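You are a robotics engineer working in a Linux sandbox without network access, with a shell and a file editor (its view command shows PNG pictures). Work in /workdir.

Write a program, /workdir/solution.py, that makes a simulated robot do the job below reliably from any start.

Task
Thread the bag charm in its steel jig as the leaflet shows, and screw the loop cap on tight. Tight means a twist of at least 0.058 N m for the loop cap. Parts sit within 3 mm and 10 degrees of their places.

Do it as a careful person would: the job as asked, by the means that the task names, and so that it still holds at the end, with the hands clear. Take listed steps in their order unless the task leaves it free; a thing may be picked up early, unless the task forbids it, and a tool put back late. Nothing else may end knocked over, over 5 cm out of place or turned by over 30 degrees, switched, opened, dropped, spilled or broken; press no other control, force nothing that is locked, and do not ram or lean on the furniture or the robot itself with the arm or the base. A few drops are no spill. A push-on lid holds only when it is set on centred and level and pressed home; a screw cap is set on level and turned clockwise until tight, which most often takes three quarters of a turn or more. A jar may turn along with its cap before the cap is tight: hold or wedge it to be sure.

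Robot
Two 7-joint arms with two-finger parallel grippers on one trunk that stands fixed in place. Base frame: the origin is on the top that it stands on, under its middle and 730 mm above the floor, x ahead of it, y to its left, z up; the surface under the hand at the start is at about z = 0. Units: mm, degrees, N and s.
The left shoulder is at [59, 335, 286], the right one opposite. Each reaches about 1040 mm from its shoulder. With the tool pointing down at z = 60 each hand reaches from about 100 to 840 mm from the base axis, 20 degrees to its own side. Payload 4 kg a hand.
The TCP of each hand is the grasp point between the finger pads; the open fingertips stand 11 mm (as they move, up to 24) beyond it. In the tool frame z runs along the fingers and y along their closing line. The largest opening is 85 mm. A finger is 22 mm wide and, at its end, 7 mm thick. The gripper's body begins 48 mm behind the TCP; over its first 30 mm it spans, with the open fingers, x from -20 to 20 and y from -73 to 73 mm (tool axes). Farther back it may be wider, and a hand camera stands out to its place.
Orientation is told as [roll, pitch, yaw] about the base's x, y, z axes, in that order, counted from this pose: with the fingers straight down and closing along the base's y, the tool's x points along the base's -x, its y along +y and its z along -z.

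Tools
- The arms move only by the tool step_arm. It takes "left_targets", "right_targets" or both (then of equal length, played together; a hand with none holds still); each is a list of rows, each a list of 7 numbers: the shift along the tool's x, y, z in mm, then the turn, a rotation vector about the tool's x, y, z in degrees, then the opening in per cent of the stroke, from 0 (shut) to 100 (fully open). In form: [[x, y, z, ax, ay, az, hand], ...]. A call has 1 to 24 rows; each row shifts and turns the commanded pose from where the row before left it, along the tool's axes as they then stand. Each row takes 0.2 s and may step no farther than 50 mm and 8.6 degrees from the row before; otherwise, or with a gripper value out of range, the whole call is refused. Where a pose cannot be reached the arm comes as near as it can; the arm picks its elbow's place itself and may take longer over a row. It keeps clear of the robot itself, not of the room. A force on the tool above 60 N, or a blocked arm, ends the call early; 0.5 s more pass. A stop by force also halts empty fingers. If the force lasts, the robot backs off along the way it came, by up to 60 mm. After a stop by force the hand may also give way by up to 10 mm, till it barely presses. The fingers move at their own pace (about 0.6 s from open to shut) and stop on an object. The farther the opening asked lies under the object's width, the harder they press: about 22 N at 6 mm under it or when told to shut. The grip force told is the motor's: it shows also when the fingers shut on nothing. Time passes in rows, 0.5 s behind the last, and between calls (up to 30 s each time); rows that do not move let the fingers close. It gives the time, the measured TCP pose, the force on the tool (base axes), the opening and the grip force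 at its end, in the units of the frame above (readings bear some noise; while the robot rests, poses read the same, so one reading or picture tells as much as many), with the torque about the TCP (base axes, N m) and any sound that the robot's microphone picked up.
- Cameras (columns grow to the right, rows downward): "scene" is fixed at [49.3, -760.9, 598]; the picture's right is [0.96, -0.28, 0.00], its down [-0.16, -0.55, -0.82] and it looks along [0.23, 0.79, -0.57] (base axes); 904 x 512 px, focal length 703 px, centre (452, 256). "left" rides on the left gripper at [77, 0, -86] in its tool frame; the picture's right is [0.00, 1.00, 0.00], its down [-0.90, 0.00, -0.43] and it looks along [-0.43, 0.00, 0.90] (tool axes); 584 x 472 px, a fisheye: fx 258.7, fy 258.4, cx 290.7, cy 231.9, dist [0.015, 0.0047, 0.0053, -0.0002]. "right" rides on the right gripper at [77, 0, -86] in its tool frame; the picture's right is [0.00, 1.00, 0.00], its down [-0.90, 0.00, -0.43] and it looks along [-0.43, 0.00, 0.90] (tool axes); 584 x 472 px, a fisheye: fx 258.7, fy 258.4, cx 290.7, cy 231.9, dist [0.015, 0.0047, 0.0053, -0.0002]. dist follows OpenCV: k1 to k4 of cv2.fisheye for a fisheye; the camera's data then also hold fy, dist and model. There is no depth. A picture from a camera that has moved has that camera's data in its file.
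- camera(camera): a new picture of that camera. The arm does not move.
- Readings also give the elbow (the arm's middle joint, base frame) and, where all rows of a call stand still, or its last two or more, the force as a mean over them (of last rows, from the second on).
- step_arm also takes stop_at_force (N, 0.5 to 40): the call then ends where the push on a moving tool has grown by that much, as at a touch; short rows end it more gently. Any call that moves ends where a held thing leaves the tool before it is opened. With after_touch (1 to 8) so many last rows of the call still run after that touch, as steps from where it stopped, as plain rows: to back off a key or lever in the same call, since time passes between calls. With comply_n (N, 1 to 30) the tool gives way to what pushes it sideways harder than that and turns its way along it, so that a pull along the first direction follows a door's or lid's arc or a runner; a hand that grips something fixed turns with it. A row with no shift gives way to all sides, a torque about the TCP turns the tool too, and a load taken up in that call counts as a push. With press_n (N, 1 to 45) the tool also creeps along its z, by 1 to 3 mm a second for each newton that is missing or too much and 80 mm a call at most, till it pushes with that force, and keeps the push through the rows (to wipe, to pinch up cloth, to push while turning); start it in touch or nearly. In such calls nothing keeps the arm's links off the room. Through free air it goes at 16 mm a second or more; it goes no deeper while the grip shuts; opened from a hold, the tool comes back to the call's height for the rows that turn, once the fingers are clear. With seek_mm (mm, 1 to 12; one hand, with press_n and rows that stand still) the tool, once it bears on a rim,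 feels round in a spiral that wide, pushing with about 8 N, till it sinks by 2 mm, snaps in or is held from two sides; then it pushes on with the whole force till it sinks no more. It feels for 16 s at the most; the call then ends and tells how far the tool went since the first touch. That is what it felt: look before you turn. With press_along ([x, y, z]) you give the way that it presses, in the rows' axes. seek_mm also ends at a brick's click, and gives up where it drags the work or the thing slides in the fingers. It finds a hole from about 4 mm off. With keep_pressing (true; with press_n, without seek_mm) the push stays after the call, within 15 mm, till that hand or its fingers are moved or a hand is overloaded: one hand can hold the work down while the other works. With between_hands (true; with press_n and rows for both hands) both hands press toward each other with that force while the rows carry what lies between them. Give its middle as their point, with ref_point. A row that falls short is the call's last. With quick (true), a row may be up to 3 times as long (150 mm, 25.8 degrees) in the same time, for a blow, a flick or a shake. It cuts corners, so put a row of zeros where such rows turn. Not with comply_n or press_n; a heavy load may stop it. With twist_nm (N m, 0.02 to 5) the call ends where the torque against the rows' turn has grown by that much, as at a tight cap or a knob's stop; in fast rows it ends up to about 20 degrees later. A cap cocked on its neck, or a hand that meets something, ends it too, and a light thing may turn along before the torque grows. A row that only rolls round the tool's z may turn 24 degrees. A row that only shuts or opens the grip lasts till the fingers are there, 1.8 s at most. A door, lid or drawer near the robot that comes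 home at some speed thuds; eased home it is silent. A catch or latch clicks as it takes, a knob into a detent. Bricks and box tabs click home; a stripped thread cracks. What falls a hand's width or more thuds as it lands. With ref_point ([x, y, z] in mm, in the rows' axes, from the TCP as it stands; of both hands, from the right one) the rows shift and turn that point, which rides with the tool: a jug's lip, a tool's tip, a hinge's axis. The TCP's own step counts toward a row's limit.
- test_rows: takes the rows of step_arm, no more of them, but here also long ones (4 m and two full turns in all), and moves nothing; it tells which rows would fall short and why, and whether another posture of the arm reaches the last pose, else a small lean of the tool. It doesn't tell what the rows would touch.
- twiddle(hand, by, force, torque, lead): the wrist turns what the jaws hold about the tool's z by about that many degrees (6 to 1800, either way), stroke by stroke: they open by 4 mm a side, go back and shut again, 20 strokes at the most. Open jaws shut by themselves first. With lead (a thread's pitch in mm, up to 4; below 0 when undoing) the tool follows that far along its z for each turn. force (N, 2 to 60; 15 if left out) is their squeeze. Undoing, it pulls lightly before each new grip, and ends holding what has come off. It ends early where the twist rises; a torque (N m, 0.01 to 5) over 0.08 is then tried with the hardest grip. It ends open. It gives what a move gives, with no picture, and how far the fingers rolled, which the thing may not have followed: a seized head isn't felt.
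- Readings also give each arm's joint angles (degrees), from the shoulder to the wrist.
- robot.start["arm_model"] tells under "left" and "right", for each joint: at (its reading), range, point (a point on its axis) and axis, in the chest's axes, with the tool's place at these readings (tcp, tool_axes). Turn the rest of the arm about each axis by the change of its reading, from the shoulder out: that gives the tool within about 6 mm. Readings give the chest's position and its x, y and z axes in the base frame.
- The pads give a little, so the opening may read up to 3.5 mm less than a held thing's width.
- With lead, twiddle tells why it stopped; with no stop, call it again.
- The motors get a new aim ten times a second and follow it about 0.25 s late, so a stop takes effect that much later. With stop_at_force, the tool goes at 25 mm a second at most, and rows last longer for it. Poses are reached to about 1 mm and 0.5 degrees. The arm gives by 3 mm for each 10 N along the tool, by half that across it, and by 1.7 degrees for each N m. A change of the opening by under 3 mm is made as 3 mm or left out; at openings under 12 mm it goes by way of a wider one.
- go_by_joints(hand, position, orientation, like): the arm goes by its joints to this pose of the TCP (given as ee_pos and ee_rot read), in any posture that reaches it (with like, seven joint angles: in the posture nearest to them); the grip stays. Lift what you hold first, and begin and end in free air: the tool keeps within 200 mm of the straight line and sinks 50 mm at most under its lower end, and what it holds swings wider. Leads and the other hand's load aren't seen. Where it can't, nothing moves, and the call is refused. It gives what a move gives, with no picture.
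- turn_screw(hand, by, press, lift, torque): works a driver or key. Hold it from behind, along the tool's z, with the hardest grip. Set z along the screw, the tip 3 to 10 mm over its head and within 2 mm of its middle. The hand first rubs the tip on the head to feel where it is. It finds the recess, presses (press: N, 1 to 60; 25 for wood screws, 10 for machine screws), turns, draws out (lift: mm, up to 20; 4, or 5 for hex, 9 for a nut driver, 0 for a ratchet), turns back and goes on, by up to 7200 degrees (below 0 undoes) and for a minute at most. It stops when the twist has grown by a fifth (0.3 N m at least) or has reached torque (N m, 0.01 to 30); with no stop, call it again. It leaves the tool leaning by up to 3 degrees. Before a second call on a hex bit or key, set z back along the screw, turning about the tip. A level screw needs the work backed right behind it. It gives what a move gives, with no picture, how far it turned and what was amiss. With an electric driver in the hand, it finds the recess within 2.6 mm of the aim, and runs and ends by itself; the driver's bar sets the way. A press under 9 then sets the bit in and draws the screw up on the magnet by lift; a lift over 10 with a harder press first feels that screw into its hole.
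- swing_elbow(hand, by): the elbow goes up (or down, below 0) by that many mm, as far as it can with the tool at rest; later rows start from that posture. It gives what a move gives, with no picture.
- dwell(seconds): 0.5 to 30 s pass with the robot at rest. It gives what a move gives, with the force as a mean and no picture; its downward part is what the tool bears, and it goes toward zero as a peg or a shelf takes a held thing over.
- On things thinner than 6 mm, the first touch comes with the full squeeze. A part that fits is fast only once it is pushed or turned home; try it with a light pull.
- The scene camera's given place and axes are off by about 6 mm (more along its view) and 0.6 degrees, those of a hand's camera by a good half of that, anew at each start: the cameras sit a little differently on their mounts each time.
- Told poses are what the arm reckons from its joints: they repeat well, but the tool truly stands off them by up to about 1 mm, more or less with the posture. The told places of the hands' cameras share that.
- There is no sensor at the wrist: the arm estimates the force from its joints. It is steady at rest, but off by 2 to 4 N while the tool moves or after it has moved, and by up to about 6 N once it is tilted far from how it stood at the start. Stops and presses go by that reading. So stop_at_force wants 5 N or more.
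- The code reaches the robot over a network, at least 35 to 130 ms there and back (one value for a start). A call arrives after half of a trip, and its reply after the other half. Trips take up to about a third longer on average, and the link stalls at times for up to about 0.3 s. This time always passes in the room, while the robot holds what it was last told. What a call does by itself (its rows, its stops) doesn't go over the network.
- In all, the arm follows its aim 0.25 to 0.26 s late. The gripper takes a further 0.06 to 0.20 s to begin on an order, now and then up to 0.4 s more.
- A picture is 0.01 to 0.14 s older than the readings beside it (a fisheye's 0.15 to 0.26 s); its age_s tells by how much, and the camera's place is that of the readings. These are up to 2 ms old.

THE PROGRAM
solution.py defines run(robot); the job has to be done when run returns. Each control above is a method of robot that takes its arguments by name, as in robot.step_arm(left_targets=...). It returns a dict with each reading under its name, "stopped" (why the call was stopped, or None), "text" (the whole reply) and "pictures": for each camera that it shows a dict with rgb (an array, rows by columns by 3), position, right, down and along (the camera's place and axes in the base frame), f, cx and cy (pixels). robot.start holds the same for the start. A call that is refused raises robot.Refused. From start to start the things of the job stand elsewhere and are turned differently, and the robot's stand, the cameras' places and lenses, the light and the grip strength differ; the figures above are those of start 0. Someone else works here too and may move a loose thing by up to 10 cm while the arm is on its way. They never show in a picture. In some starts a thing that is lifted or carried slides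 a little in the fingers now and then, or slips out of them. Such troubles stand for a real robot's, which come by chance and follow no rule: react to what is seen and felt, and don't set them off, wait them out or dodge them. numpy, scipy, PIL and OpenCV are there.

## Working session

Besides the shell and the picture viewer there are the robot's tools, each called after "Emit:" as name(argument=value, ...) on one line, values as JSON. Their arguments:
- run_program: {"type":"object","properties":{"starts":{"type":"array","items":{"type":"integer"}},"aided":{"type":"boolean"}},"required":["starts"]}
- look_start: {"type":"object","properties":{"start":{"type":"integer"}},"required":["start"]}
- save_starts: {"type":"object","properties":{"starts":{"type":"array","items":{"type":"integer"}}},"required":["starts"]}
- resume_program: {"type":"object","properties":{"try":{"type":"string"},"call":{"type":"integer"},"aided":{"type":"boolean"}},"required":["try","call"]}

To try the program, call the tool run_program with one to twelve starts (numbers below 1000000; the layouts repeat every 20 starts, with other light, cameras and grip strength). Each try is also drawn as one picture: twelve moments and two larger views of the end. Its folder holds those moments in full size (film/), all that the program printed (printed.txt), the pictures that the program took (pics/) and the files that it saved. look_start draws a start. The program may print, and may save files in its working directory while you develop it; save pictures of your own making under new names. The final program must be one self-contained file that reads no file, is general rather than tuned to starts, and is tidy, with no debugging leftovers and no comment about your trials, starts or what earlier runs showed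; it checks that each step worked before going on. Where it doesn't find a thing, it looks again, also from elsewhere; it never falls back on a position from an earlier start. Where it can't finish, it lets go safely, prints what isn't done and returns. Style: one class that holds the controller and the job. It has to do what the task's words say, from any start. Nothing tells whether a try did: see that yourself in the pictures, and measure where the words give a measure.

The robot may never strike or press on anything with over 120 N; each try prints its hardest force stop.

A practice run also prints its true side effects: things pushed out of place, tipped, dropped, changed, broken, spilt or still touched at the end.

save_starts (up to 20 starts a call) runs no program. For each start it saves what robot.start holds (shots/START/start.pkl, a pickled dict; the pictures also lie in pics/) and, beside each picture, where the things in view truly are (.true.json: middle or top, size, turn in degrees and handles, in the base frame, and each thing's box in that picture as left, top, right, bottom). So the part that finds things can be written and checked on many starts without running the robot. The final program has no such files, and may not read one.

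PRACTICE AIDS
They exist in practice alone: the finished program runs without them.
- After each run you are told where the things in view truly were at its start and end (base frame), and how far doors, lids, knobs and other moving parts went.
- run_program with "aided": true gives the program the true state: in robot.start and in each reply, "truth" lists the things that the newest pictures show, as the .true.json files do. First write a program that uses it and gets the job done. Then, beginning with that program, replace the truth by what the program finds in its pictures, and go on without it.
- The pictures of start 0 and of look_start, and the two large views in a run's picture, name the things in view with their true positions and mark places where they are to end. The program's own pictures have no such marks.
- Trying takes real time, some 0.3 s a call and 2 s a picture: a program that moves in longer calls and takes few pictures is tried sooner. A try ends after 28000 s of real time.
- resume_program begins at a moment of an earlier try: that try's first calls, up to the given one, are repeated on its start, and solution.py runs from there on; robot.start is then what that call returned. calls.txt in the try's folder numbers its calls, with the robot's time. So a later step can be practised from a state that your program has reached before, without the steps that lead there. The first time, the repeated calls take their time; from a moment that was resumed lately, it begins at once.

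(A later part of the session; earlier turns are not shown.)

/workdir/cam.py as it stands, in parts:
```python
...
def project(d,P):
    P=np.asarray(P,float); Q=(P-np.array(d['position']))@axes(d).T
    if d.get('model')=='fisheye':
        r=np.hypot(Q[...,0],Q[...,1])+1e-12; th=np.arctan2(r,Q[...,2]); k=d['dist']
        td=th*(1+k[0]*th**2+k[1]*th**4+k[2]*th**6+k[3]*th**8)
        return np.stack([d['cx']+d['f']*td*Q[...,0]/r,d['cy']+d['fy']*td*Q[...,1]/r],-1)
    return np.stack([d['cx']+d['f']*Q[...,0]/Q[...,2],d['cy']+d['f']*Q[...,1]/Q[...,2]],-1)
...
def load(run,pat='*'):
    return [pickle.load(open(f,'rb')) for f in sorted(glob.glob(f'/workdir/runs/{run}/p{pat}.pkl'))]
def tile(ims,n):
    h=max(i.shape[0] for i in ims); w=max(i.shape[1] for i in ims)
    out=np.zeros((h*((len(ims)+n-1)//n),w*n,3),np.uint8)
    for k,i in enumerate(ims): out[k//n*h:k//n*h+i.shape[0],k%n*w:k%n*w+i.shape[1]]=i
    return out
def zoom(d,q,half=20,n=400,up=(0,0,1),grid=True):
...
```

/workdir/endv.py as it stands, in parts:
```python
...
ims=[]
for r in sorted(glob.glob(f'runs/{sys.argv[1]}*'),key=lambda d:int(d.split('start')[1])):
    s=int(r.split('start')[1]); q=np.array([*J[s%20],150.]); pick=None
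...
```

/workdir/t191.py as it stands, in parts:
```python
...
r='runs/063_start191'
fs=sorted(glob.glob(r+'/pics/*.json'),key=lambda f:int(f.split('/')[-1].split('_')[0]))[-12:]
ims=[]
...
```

Emit:
run_program(starts=[204,205,209,213,215,216,217,218,221,228,234,247])

```text
start 204: the program ran to its end; ended at 1007 s after 418 calls; force stops 0; side effects: none; picture: runs/067_start204/film.png
truly, at the start (base frame, mm): charm bar middle [428.0, 116.0, 72.0], turned -90.0 degrees; wooden bead middle [237.0, 174.0, 9.0], turned 36.0 degrees; aluminium cube middle [274.0, -69.0, 16.0], turned 166.0 degrees; copper cube middle [204.0, -92.0, 7.0], turned 75.0 degrees; brass cube middle [233.0, 131.0, 7.0], turned -170.0 degrees; pink bead middle [334.0, 99.0, 14.0], turned -172.0 degrees; teal bead middle [508.0, -173.0, 8.0], turned 96.0 degrees; loop cap middle [384.0, -127.0, 16.0], turned -80.0 degrees; white bead middle [356.0, -164.0, 14.0], turned -90.0 degrees; purple bead middle [294.0, -104.0, 17.0], turned -90.0 degrees; beading jig middle [336.0, -9.0, 23.0], turned -90.0 degrees; black work board middle [356.0, -9.0, 12.0], turned -90.0 degrees; leaflet middle [622.0, 15.0, 133.0], turned -89.0 degrees; blue cloth middle [451.0, -468.0, 16.0], its own corners [[498.0, -569.0, 5.0], [446.0, -472.0, 1.0], [360.0, -358.0, 1.0], [518.0, -488.0, 1.0]], 26% lying open
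truly, at the end (base frame, mm): charm bar middle [336.0, -10.0, 84.0], turned -92.0 degrees; wooden bead middle [336.0, -9.0, 65.0], turned -26.0 degrees; aluminium cube middle [335.0, -9.0, 80.0], turned 179.0 degrees; copper cube middle [335.0, -9.0, 94.0], turned -1.0 degrees; brass cube middle [335.0, -9.0, 108.0], turned -90.0 degrees; pink bead middle [335.0, -9.0, 120.0], turned 121.0 degrees; teal bead middle [335.0, -9.0, 132.0], turned -91.0 degrees; loop cap middle [336.0, -10.0, 153.0], turned -89.0 degrees
The charm is threaded and its cap is tight: it has taken a twist of 0.11 N m.

start 205: the program ran to its end; ended at 1736 s after 688 calls; force stops 0; side effects: none; picture: runs/067_start205/film.png
truly, at the start (base frame, mm): charm bar middle [378.0, 166.0, 72.0], turned -90.0 degrees; wooden bead middle [158.0, -22.0, 8.0], turned 124.0 degrees; aluminium cube middle [252.0, 293.0, 7.0], turned 41.0 degrees; copper cube middle [373.0, 43.0, 16.0], turned -136.0 degrees; brass cube middle [385.0, -132.0, 16.0], turned -63.0 degrees; pink bead middle [103.0, 199.0, 5.0], turned 16.0 degrees; teal bead middle [109.0, 61.0, 8.0], turned -22.0 degrees; loop cap middle [205.0, -166.0, 7.0], turned 92.0 degrees; leaflet middle [569.0, 30.0, 133.0], turned -91.0 degrees; beading jig middle [286.0, 41.0, 23.0], turned -90.0 degrees; black work board middle [306.0, 41.0, 12.0], turned -90.0 degrees; white bead middle [306.0, -114.0, 14.0], turned -90.0 degrees; purple bead middle [244.0, -54.0, 17.0], turned -90.0 degrees
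truly, at the end (base frame, mm): charm bar middle [286.0, 42.0, 84.0], turned -92.0 degrees; wooden bead middle [285.0, 42.0, 65.0], turned -139.0 degrees; aluminium cube middle [286.0, 41.0, 80.0], turned 88.0 degrees; copper cube middle [286.0, 42.0, 94.0], turned -2.0 degrees; brass cube middle [286.0, 42.0, 108.0], turned -2.0 degrees; pink bead middle [286.0, 42.0, 120.0], turned -179.0 degrees; teal bead middle [286.0, 42.0, 132.0], turned 134.0 degrees; loop cap middle [286.0, 42.0, 153.0], turned -89.0 degrees
copper cube: the part has slipped from the fingers
brass cube: the part has slipped from the fingers
brass cube: the part has slipped from the fingers
The charm is threaded and its cap is tight: it has taken a twist of 0.19 N m.

start 209: the program ran to its end; ended at 1016 s after 416 calls; force stops 0; side effects: none; picture: runs/067_start209/film.png
truly, at the start (base frame, mm): charm bar middle [278.0, 66.0, 72.0], turned -90.0 degrees; wooden bead middle [246.0, 7.0, 17.0], turned -116.0 degrees; aluminium cube middle [242.0, 126.0, 16.0], turned 134.0 degrees; copper cube middle [175.0, -328.0, 7.0], turned 50.0 degrees; brass cube middle [287.0, -30.0, 16.0], turned -177.0 degrees; pink bead middle [302.0, 200.0, 5.0], turned 175.0 degrees; teal bead middle [325.0, -70.0, 8.0], turned 83.0 degrees; loop cap middle [320.0, -254.0, 7.0], turned 180.0 degrees; leaflet middle [462.0, -101.0, 133.0], turned -86.0 degrees; white bead middle [206.0, -214.0, 14.0], turned -90.0 degrees; black work board middle [206.0, -59.0, 12.0], turned -90.0 degrees; beading jig middle [186.0, -59.0, 23.0], turned -90.0 degrees; purple bead middle [144.0, -154.0, 17.0], turned -90.0 degrees
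truly, at the end (base frame, mm): charm bar middle [185.0, -59.0, 84.0], turned -92.0 degrees; wooden bead middle [186.0, -59.0, 65.0], turned -120.0 degrees; aluminium cube middle [186.0, -58.0, 80.0], turned 88.0 degrees; copper cube middle [186.0, -59.0, 94.0], turned 89.0 degrees; brass cube middle [186.0, -60.0, 108.0], turned -1.0 degrees; pink bead middle [186.0, -59.0, 120.0], turned -166.0 degrees; teal bead middle [186.0, -59.0, 132.0], turned -69.0 degrees; loop cap middle [185.0, -59.0, 153.0], turned -90.0 degrees
The charm is threaded and its cap is tight: it has taken a twist of 0.12 N m.

start 213: the program ran to its end; ended at 1147 s after 474 calls; force stops 0; side effects: none; picture: runs/067_start213/film.png
truly, at the start (base frame, mm): charm bar middle [378.0, 66.0, 72.0], turned -90.0 degrees; wooden bead middle [362.0, 178.0, 8.0], turned -64.0 degrees; aluminium cube middle [281.0, 149.0, 7.0], turned 35.0 degrees; copper cube middle [170.0, -158.0, 7.0], turned 2.0 degrees; brass cube middle [348.0, -145.0, 16.0], turned 74.0 degrees; pink bead middle [424.0, -242.0, 9.0], turned -68.0 degrees; teal bead middle [344.0, 43.0, 17.0], turned -158.0 degrees; loop cap middle [199.0, 106.0, 16.0], turned -139.0 degrees; leaflet middle [580.0, -74.0, 133.0], turned -90.0 degrees; white bead middle [306.0, -214.0, 14.0], turned -90.0 degrees; purple bead middle [244.0, -154.0, 17.0], turned -90.0 degrees; black work board middle [306.0, -59.0, 12.0], turned -90.0 degrees; beading jig middle [286.0, -59.0, 23.0], turned -90.0 degrees; blue cloth middle [401.0, -518.0, 16.0], its own corners [[448.0, -619.0, 5.0], [396.0, -522.0, 1.0], [310.0, -408.0, 1.0], [468.0, -538.0, 1.0]], 26% lying open
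truly, at the end (base frame, mm): charm bar middle [286.0, -59.0, 84.0], turned -92.0 degrees; wooden bead middle [286.0, -59.0, 65.0], turned -34.0 degrees; aluminium cube middle [285.0, -60.0, 80.0], turned -92.0 degrees; copper cube middle [285.0, -59.0, 94.0], turned -92.0 degrees; brass cube middle [285.0, -60.0, 108.0], turned 88.0 degrees; pink bead middle [285.0, -59.0, 120.0], turned 161.0 degrees; teal bead middle [285.0, -59.0, 132.0], turned -91.0 degrees; loop cap middle [286.0, -59.0, 153.0], turned -89.0 degrees
The charm is threaded and its cap is tight: it has taken a twist of 0.12 N m.

start 215: the program ran to its end; ended at 1448 s after 573 calls; force stops 0; side effects: none; picture: runs/067_start215/film.png
truly, at the start (base frame, mm): charm bar middle [328.0, 66.0, 72.0], turned -90.0 degrees; wooden bead middle [106.0, -179.0, 8.0], turned 72.0 degrees; aluminium cube middle [329.0, -78.0, 16.0], turned -171.0 degrees; copper cube middle [226.0, 117.0, 16.0], turned 151.0 degrees; brass cube middle [188.0, 67.0, 16.0], turned 88.0 degrees; pink bead middle [147.0, 190.0, 5.0], turned -32.0 degrees; teal bead middle [275.0, -142.0, 17.0], turned 46.0 degrees; loop cap middle [184.0, -19.0, 16.0], turned -95.0 degrees; leaflet middle [499.0, -86.0, 133.0], turned -94.0 degrees; black work board middle [256.0, -59.0, 12.0], turned -90.0 degrees; beading jig middle [236.0, -59.0, 23.0], turned -90.0 degrees; white bead middle [256.0, -214.0, 14.0], turned -90.0 degrees; blue cloth middle [351.0, -518.0, 16.0], its own corners [[398.0, -619.0, 5.0], [346.0, -522.0, 1.0], [260.0, -408.0, 1.0], [418.0, -538.0, 1.0]], 26% lying open; purple bead middle [194.0, -154.0, 17.0], turned -90.0 degrees
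truly, at the end (base frame, mm): charm bar middle [236.0, -60.0, 84.0], turned -92.0 degrees; wooden bead middle [236.0, -60.0, 65.0], turned 162.0 degrees; aluminium cube middle [235.0, -60.0, 80.0], turned 178.0 degrees; copper cube middle [236.0, -59.0, 94.0], turned -2.0 degrees; brass cube middle [236.0, -59.0, 108.0], turned 88.0 degrees; pink bead middle [235.0, -60.0, 120.0], turned 94.0 degrees; teal bead middle [236.0, -60.0, 132.0], turned -115.0 degrees; loop cap middle [236.0, -60.0, 153.0], turned -88.0 degrees
The charm is threaded and its cap is tight: it has taken a twist of 0.10 N m.

start 216: the program ran to its end; ended at 1784 s after 671 calls; force stops 0; side effects: none; picture: runs/067_start216/film.png
truly, at the start (base frame, mm): charm bar middle [328.0, 116.0, 72.0], turned -90.0 degrees; wooden bead middle [225.0, -275.0, 8.0], turned -145.0 degrees; aluminium cube middle [215.0, 244.0, 7.0], turned -165.0 degrees; copper cube middle [356.0, 165.0, 16.0], turned -39.0 degrees; brass cube middle [293.0, -145.0, 16.0], turned 2.0 degrees; pink bead middle [126.0, 207.0, 5.0], turned -73.0 degrees; teal bead middle [291.0, -242.0, 8.0], turned 32.0 degrees; loop cap middle [177.0, -213.0, 7.0], turned -149.0 degrees; leaflet middle [513.0, -39.0, 133.0], turned -90.0 degrees; white bead middle [256.0, -164.0, 14.0], turned -90.0 degrees; black work board middle [256.0, -9.0, 12.0], turned -90.0 degrees; beading jig middle [236.0, -9.0, 23.0], turned -90.0 degrees; purple bead middle [194.0, -104.0, 17.0], turned -90.0 degrees; blue cloth middle [351.0, -469.0, 16.0], its own corners [[398.0, -569.0, 5.0], [346.0, -472.0, 1.0], [260.0, -358.0, 1.0], [418.0, -488.0, 1.0]], 26% lying open
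truly, at the end (base frame, mm): charm bar middle [235.0, -9.0, 84.0], turned -92.0 degrees; wooden bead middle [235.0, -9.0, 65.0], turned 126.0 degrees; aluminium cube middle [236.0, -9.0, 80.0], turned 88.0 degrees; copper cube middle [236.0, -9.0, 94.0], turned 178.0 degrees; brass cube middle [236.0, -9.0, 108.0], turned -2.0 degrees; pink bead middle [236.0, -9.0, 120.0], turned 29.0 degrees; loop cap middle [235.0, -9.0, 153.0], turned -90.0 degrees
loop cap: the part has slipped from the fingers
The charm is threaded and its cap is tight: it has taken a twist of 0.11 N m.

start 217: the program ran to its end; ended at 1040 s after 442 calls; force stops 0; side effects: none; picture: runs/067_start217/film.png
truly, at the start (base frame, mm): charm bar middle [378.0, 166.0, 72.0], turned -90.0 degrees; wooden bead middle [158.0, -184.0, 8.0], turned -137.0 degrees; aluminium cube middle [103.0, 146.0, 7.0], turned -85.0 degrees; copper cube middle [351.0, -56.0, 16.0], turned 99.0 degrees; brass cube middle [326.0, -235.0, 7.0], turned 159.0 degrees; pink bead middle [214.0, 28.0, 14.0], turned -141.0 degrees; teal bead middle [107.0, 107.0, 8.0], turned 88.0 degrees; loop cap middle [172.0, 125.0, 7.0], turned 174.0 degrees; leaflet middle [566.0, 27.0, 133.0], turned -91.0 degrees; white bead middle [306.0, -114.0, 14.0], turned -90.0 degrees; purple bead middle [244.0, -54.0, 17.0], turned -90.0 degrees; beading jig middle [286.0, 41.0, 23.0], turned -90.0 degrees; black work board middle [306.0, 41.0, 12.0], turned -90.0 degrees; blue cloth middle [401.0, -418.0, 16.0], its own corners [[448.0, -519.0, 5.0], [396.0, -422.0, 1.0], [310.0, -308.0, 1.0], [468.0, -438.0, 1.0]], 26% lying open
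truly, at the end (base frame, mm): charm bar middle [286.0, 42.0, 84.0], turned -92.0 degrees; wooden bead middle [285.0, 41.0, 65.0], turned -143.0 degrees; aluminium cube middle [286.0, 42.0, 80.0], turned 178.0 degrees; copper cube middle [286.0, 42.0, 94.0], turned 178.0 degrees; brass cube middle [286.0, 42.0, 108.0], turned -2.0 degrees; pink bead middle [286.0, 42.0, 120.0], turned -46.0 degrees; teal bead middle [286.0, 42.0, 132.0], turned 101.0 degrees; loop cap middle [286.0, 42.0, 153.0], turned -98.0 degrees
The charm is threaded and its cap is tight: it has taken a twist of 0.16 N m.

start 218: the program ran to its end; ended at 948 s after 416 calls; force stops 0; side effects: none; picture: runs/067_start218/film.png
truly, at the start (base frame, mm): charm bar middle [328.0, 66.0, 72.0], turned -90.0 degrees; wooden bead middle [128.0, 62.0, 8.0], turned -48.0 degrees; aluminium cube middle [99.0, -29.0, 7.0], turned -59.0 degrees; copper cube middle [386.0, 190.0, 7.0], turned 55.0 degrees; brass cube middle [348.0, -53.0, 16.0], turned -38.0 degrees; pink bead middle [260.0, 8.0, 14.0], turned 37.0 degrees; teal bead middle [162.0, -91.0, 17.0], turned 117.0 degrees; loop cap middle [107.0, -181.0, 7.0], turned 60.0 degrees; leaflet middle [524.0, -80.0, 133.0], turned -92.0 degrees; white bead middle [256.0, -214.0, 14.0], turned -90.0 degrees; black work board middle [256.0, -59.0, 12.0], turned -90.0 degrees; beading jig middle [236.0, -59.0, 23.0], turned -90.0 degrees; blue cloth middle [351.0, -518.0, 16.0], its own corners [[398.0, -619.0, 5.0], [346.0, -522.0, 1.0], [260.0, -408.0, 1.0], [418.0, -538.0, 1.0]], 26% lying open; purple bead middle [194.0, -154.0, 17.0], turned -90.0 degrees
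truly, at the end (base frame, mm): charm bar middle [236.0, -59.0, 84.0], turned -92.0 degrees; wooden bead middle [236.0, -59.0, 65.0], turned 70.0 degrees; aluminium cube middle [235.0, -59.0, 80.0], turned -92.0 degrees; copper cube middle [235.0, -59.0, 94.0], turned -2.0 degrees; brass cube middle [235.0, -60.0, 108.0], turned -92.0 degrees; pink bead middle [235.0, -59.0, 120.0], turned 28.0 degrees; teal bead middle [235.0, -59.0, 132.0], turned 150.0 degrees; loop cap middle [236.0, -59.0, 153.0], turned -90.0 degrees
The charm is threaded and its cap is tight: it has taken a twist of 0.13 N m.

start 221: the program ran to its end; ended at 1932 s after 742 calls; force stops 0; side effects: none; picture: runs/067_start221/film.png
truly, at the start (base frame, mm): charm bar middle [328.0, 116.0, 72.0], turned -90.0 degrees; wooden bead middle [92.0, 93.0, 8.0], turned -48.0 degrees; aluminium cube middle [186.0, 227.0, 7.0], turned 134.0 degrees; copper cube middle [266.0, 168.0, 16.0], turned -124.0 degrees; brass cube middle [92.0, -27.0, 7.0], turned 78.0 degrees; pink bead middle [56.0, -226.0, 5.0], turned 33.0 degrees; teal bead middle [45.0, 117.0, 8.0], turned -112.0 degrees; loop cap middle [292.0, 69.0, 16.0], turned -68.0 degrees; leaflet middle [499.0, -6.0, 133.0], turned -90.0 degrees; beading jig middle [236.0, -9.0, 23.0], turned -90.0 degrees; black work board middle [256.0, -9.0, 12.0], turned -90.0 degrees; white bead middle [256.0, -164.0, 14.0], turned -90.0 degrees; purple bead middle [194.0, -104.0, 17.0], turned -90.0 degrees
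truly, at the end (base frame, mm): aluminium cube middle [237.0, -9.0, 80.0], turned 88.0 degrees; copper cube middle [237.0, -9.0, 94.0], turned -2.0 degrees; pink bead middle [236.0, -9.0, 120.0], turned -164.0 degrees; teal bead middle [236.0, -9.0, 132.0], turned 173.0 degrees; loop cap middle [236.0, -9.0, 153.0], turned -89.0 degrees
brass cube: it is not to be seen where it lay
brass cube: the part has slipped from the fingers
brass cube: the part has slipped from the fingers
The charm is threaded and its cap is tight: it has taken a twist of 0.17 N m.

start 228: the program ran to its end; ended at 1188 s after 495 calls; force stops 0; side effects: none; picture: runs/067_start228/film.png
truly, at the start (base frame, mm): charm bar middle [278.0, 166.0, 72.0], turned -90.0 degrees; wooden bead middle [101.0, 51.0, 17.0], turned -49.0 degrees; aluminium cube middle [145.0, 246.0, 7.0], turned 135.0 degrees; copper cube middle [34.0, 92.0, 7.0], turned -156.0 degrees; brass cube middle [161.0, -215.0, 7.0], turned 44.0 degrees; pink bead middle [196.0, 257.0, 5.0], turned -108.0 degrees; teal bead middle [125.0, 159.0, 17.0], turned 103.0 degrees; loop cap middle [64.0, -173.0, 7.0], turned -19.0 degrees; leaflet middle [453.0, 49.0, 133.0], turned -83.0 degrees; beading jig middle [186.0, 41.0, 23.0], turned -90.0 degrees; black work board middle [206.0, 41.0, 12.0], turned -90.0 degrees; white bead middle [206.0, -114.0, 14.0], turned -90.0 degrees; purple bead middle [144.0, -54.0, 17.0], turned -90.0 degrees
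truly, at the end (base frame, mm): charm bar middle [186.0, 41.0, 84.0], turned -92.0 degrees; wooden bead middle [187.0, 41.0, 65.0], turned 160.0 degrees; aluminium cube middle [185.0, 41.0, 80.0], turned 178.0 degrees; copper cube middle [186.0, 41.0, 94.0], turned 178.0 degrees; brass cube middle [186.0, 41.0, 108.0], turned 88.0 degrees; pink bead middle [186.0, 41.0, 120.0], turned -92.0 degrees; teal bead middle [186.0, 41.0, 132.0], turned -84.0 degrees; loop cap middle [186.0, 41.0, 153.0], turned -88.0 degrees
The charm is threaded and its cap is tight: it has taken a twist of 0.14 N m.

start 234: the program ran to its end; ended at 1194 s after 508 calls; force stops 0; side effects: none; picture: runs/067_start234/film.png
truly, at the start (base frame, mm): charm bar middle [278.0, 166.0, 72.0], turned -90.0 degrees; wooden bead middle [297.0, -93.0, 17.0], turned 140.0 degrees; aluminium cube middle [52.0, 112.0, 7.0], turned 73.0 degrees; copper cube middle [315.0, 53.0, 16.0], turned -158.0 degrees; brass cube middle [311.0, 155.0, 16.0], turned 136.0 degrees; pink bead middle [103.0, -9.0, 14.0], turned -109.0 degrees; teal bead middle [218.0, -55.0, 17.0], turned -130.0 degrees; loop cap middle [337.0, 214.0, 7.0], turned 10.0 degrees; leaflet middle [466.0, 88.0, 133.0], turned -91.0 degrees; black work board middle [206.0, 41.0, 12.0], turned -90.0 degrees; beading jig middle [186.0, 41.0, 23.0], turned -90.0 degrees; white bead middle [206.0, -114.0, 14.0], turned -90.0 degrees; purple bead middle [144.0, -54.0, 17.0], turned -90.0 degrees
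truly, at the end (base frame, mm): charm bar middle [185.0, 41.0, 84.0], turned -92.0 degrees; wooden bead middle [186.0, 41.0, 65.0], turned 76.0 degrees; aluminium cube middle [186.0, 41.0, 80.0], turned 88.0 degrees; copper cube middle [186.0, 41.0, 94.0], turned 178.0 degrees; brass cube middle [186.0, 40.0, 108.0], turned -2.0 degrees; pink bead middle [186.0, 41.0, 120.0], turned 114.0 degrees; teal bead middle [186.0, 41.0, 132.0], turned -83.0 degrees; loop cap middle [185.0, 41.0, 153.0], turned -89.0 degrees
loop cap: the right arm was stopped on its way (stopped (right hand): the held thing left the tool; the commanded pose is now the measured one)
The charm is threaded and its cap is tight: it has taken a twist of 0.16 N m.

start 247: the program ran to its end; ended at 1049 s after 451 calls; force stops 0; side effects: none; picture: runs/067_start247/film.png
truly, at the start (base frame, mm): charm bar middle [278.0, 166.0, 72.0], turned -90.0 degrees; wooden bead middle [311.0, -201.0, 8.0], turned 72.0 degrees; aluminium cube middle [81.0, 77.0, 7.0], turned -117.0 degrees; copper cube middle [103.0, -91.0, 16.0], turned 70.0 degrees; brass cube middle [119.0, 42.0, 16.0], turned -58.0 degrees; pink bead middle [132.0, 260.0, 5.0], turned 98.0 degrees; teal bead middle [284.0, -106.0, 17.0], turned -141.0 degrees; loop cap middle [274.0, 74.0, 16.0], turned -1.0 degrees; leaflet middle [451.0, 75.0, 133.0], turned -85.0 degrees; white bead middle [206.0, -114.0, 14.0], turned -90.0 degrees; black work board middle [206.0, 41.0, 12.0], turned -90.0 degrees; beading jig middle [186.0, 41.0, 23.0], turned -90.0 degrees; purple bead middle [144.0, -54.0, 17.0], turned -90.0 degrees
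truly, at the end (base frame, mm): charm bar middle [185.0, 41.0, 84.0], turned -92.0 degrees; wooden bead middle [185.0, 41.0, 65.0], turned 174.0 degrees; aluminium cube middle [186.0, 41.0, 80.0], turned 179.0 degrees; copper cube middle [185.0, 41.0, 94.0], turned -1.0 degrees; brass cube middle [185.0, 41.0, 108.0], turned -93.0 degrees; pink bead middle [185.0, 41.0, 120.0], turned -96.0 degrees; teal bead middle [185.0, 41.0, 132.0], turned -146.0 degrees; loop cap middle [185.0, 41.0, 153.0], turned 91.0 degrees
The charm is threaded and its cap is tight: it has taken a twist of 0.15 N m.
```

```bash
cd /workdir && cmp solution.py runs/067_start204/solution.py && echo same && cp solution.py good_067.py && rm -rf src_067 && cp -r src src_067 && cat > lastv.py <<'E'
import sys,glob,json,numpy as np,cv2
from cam import *
J={0:(336,-9),1:(236,-9),2:(286,91),3:(336,-9),4:(336,-9),5:(286,41),6:(236,41),7:(186,41),8:(186,41),9:(186,-59),10:(336,41),11:(286,41),12:(236,91),13:(286,-59),14:(186,41),15:(236,-59),16:(236,-9),17:(286,41),18:(236,-59),19:(286,41)}
ims=[]
for r in sorted(glob.glob(f'runs/{sys.argv[1]}*'),key=lambda d:int(d.split('start')[1])):
    s=int(r.split('start')[1])
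    f=sorted(glob.glob(r+'/pics/*.json'),key=lambda f:int(f.split('/')[-1].split('_')[0]))[-1]
    d=json.load(open(f)); d['rgb']=cv2.imread(f[:-4]+'png')[...,::-1]
    im=zoom(d,np.array([*J[s%20],108.]),half=48,n=520,grid=False)[:,150:370].copy(); im=(255*(im/255)**.7).astype(np.uint8)
    cv2.putText(im,str(s),(2,14),0,0.5,(0,255,255)); ims.append(im)
cv2.imwrite('v.png',tile(ims,6))
E
python3 lastv.py 067
```

```text
same
```

View /workdir/v.png

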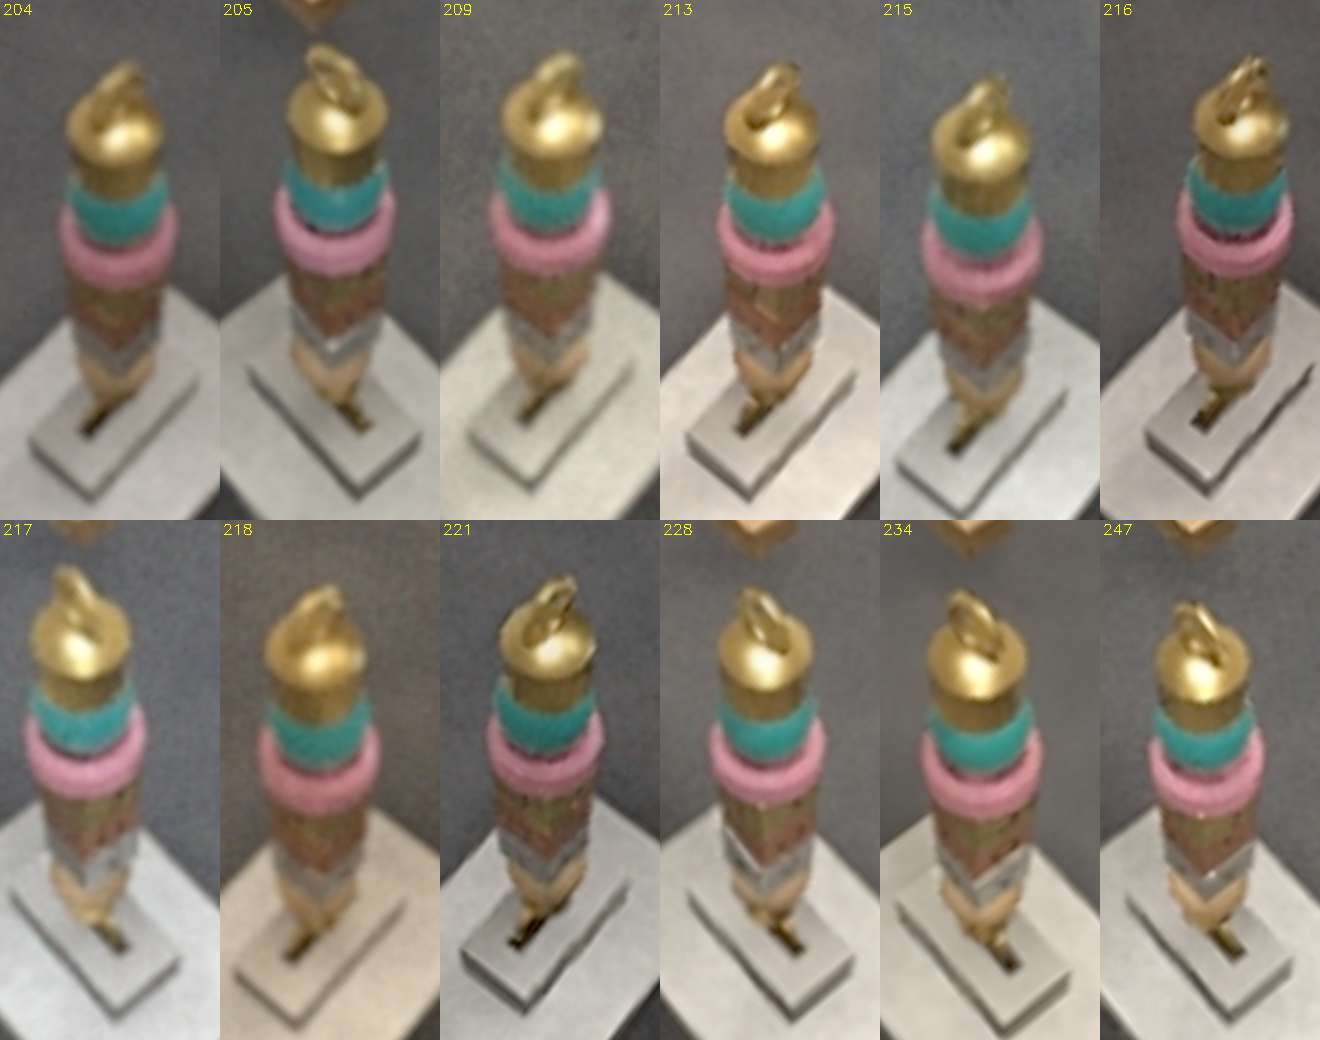

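View /workdir/runs/067_start221/film.png

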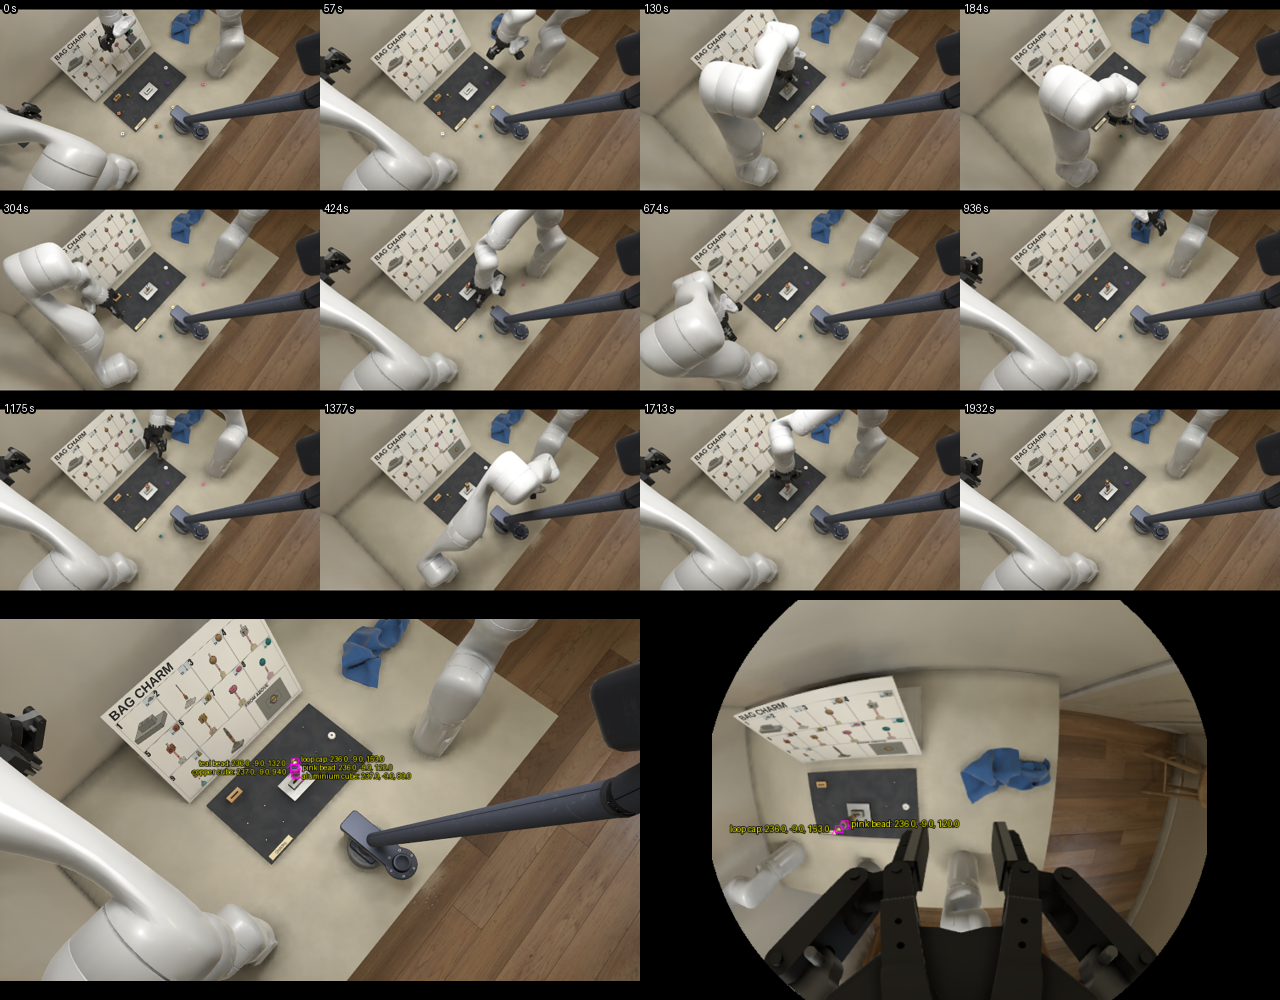

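```bash
cd /workdir && cat > letv.py <<'E'
import glob,json,numpy as np,cv2
from cam import *
ims=[]
for s,xy in ((205,(286,41.5)),(221,(236.5,-9))):
    q=np.array([*xy,100.]); c=[]
    fs=sorted(glob.glob(f'runs/067_start{s}/pics/*.json'),key=lambda f:int(f.split('/')[-1].split('_')[0]))
    for f in fs[-34:]:
        d=json.load(open(f)); v=np.array(d['position'])-q; r=np.linalg.norm(v)
        if -v@d['along']/r>0.72: c.append((np.hypot(*v[:2])/r/r,f,d))
    for _,f,d in sorted(c,key=lambda t:-t[0])[:5]:
        d['rgb']=cv2.imread(f[:-4]+'png')[...,::-1]
        im=zoom(d,q,half=34,n=480,grid=False)[:,100:380].copy(); im=(255*(im/255)**.6).astype(np.uint8)
        cv2.putText(im,f'{s} '+f.split('/')[-1][:-5],(2,14),0,0.5,(0,255,255)); ims.append(im)
cv2.imwrite('v.png',tile(ims,5))
E
python3 letv.py; cmp solution.py runs/067_start247/solution.py && echo "solution.py is the tested file"; grep -n "^class \|^def run\|print(" solution.py
```

```text
solution.py is the tested file
69:class Failed(Exception):
73:class OutOfReach(Failed):
77:class Lost(Exception):
102:class CharmJob:
1509:                print(f"{name}: {mishap}")
1629:                print(f"{CAP}: {mishap}")
1656:            print(f"Left as it is: {problem}.")
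1669:            print(f"The charm is threaded and its cap is tight: it has taken a twist of {twist:.2f} N m.")
1672:            print(f"Stopped, because {problem}. Not done: {', '.join(undone)}.")
1679:def run(robot):
```

View /workdir/v.png

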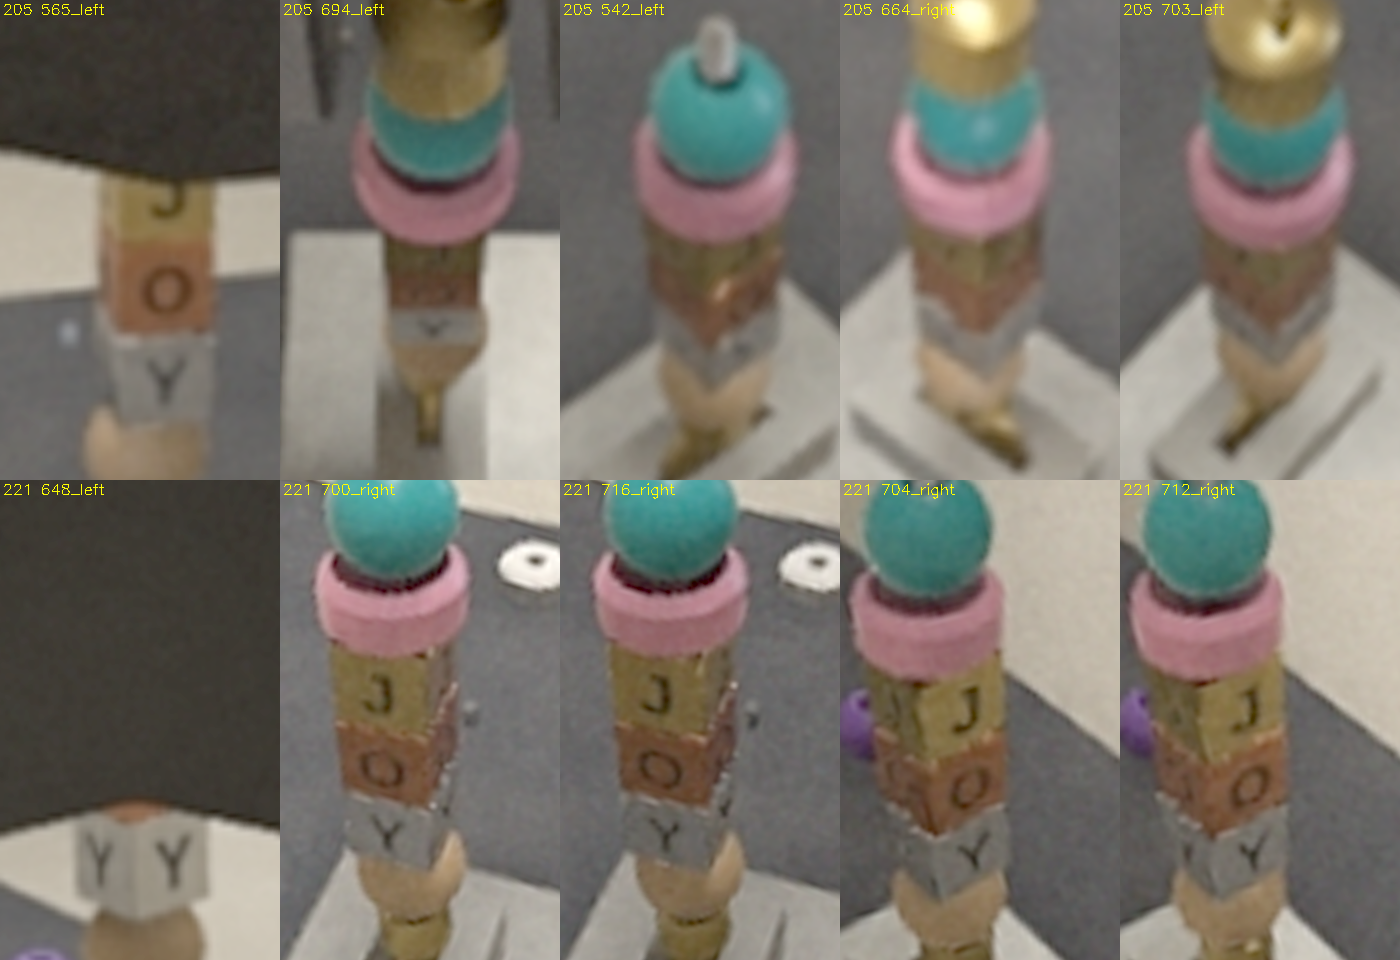

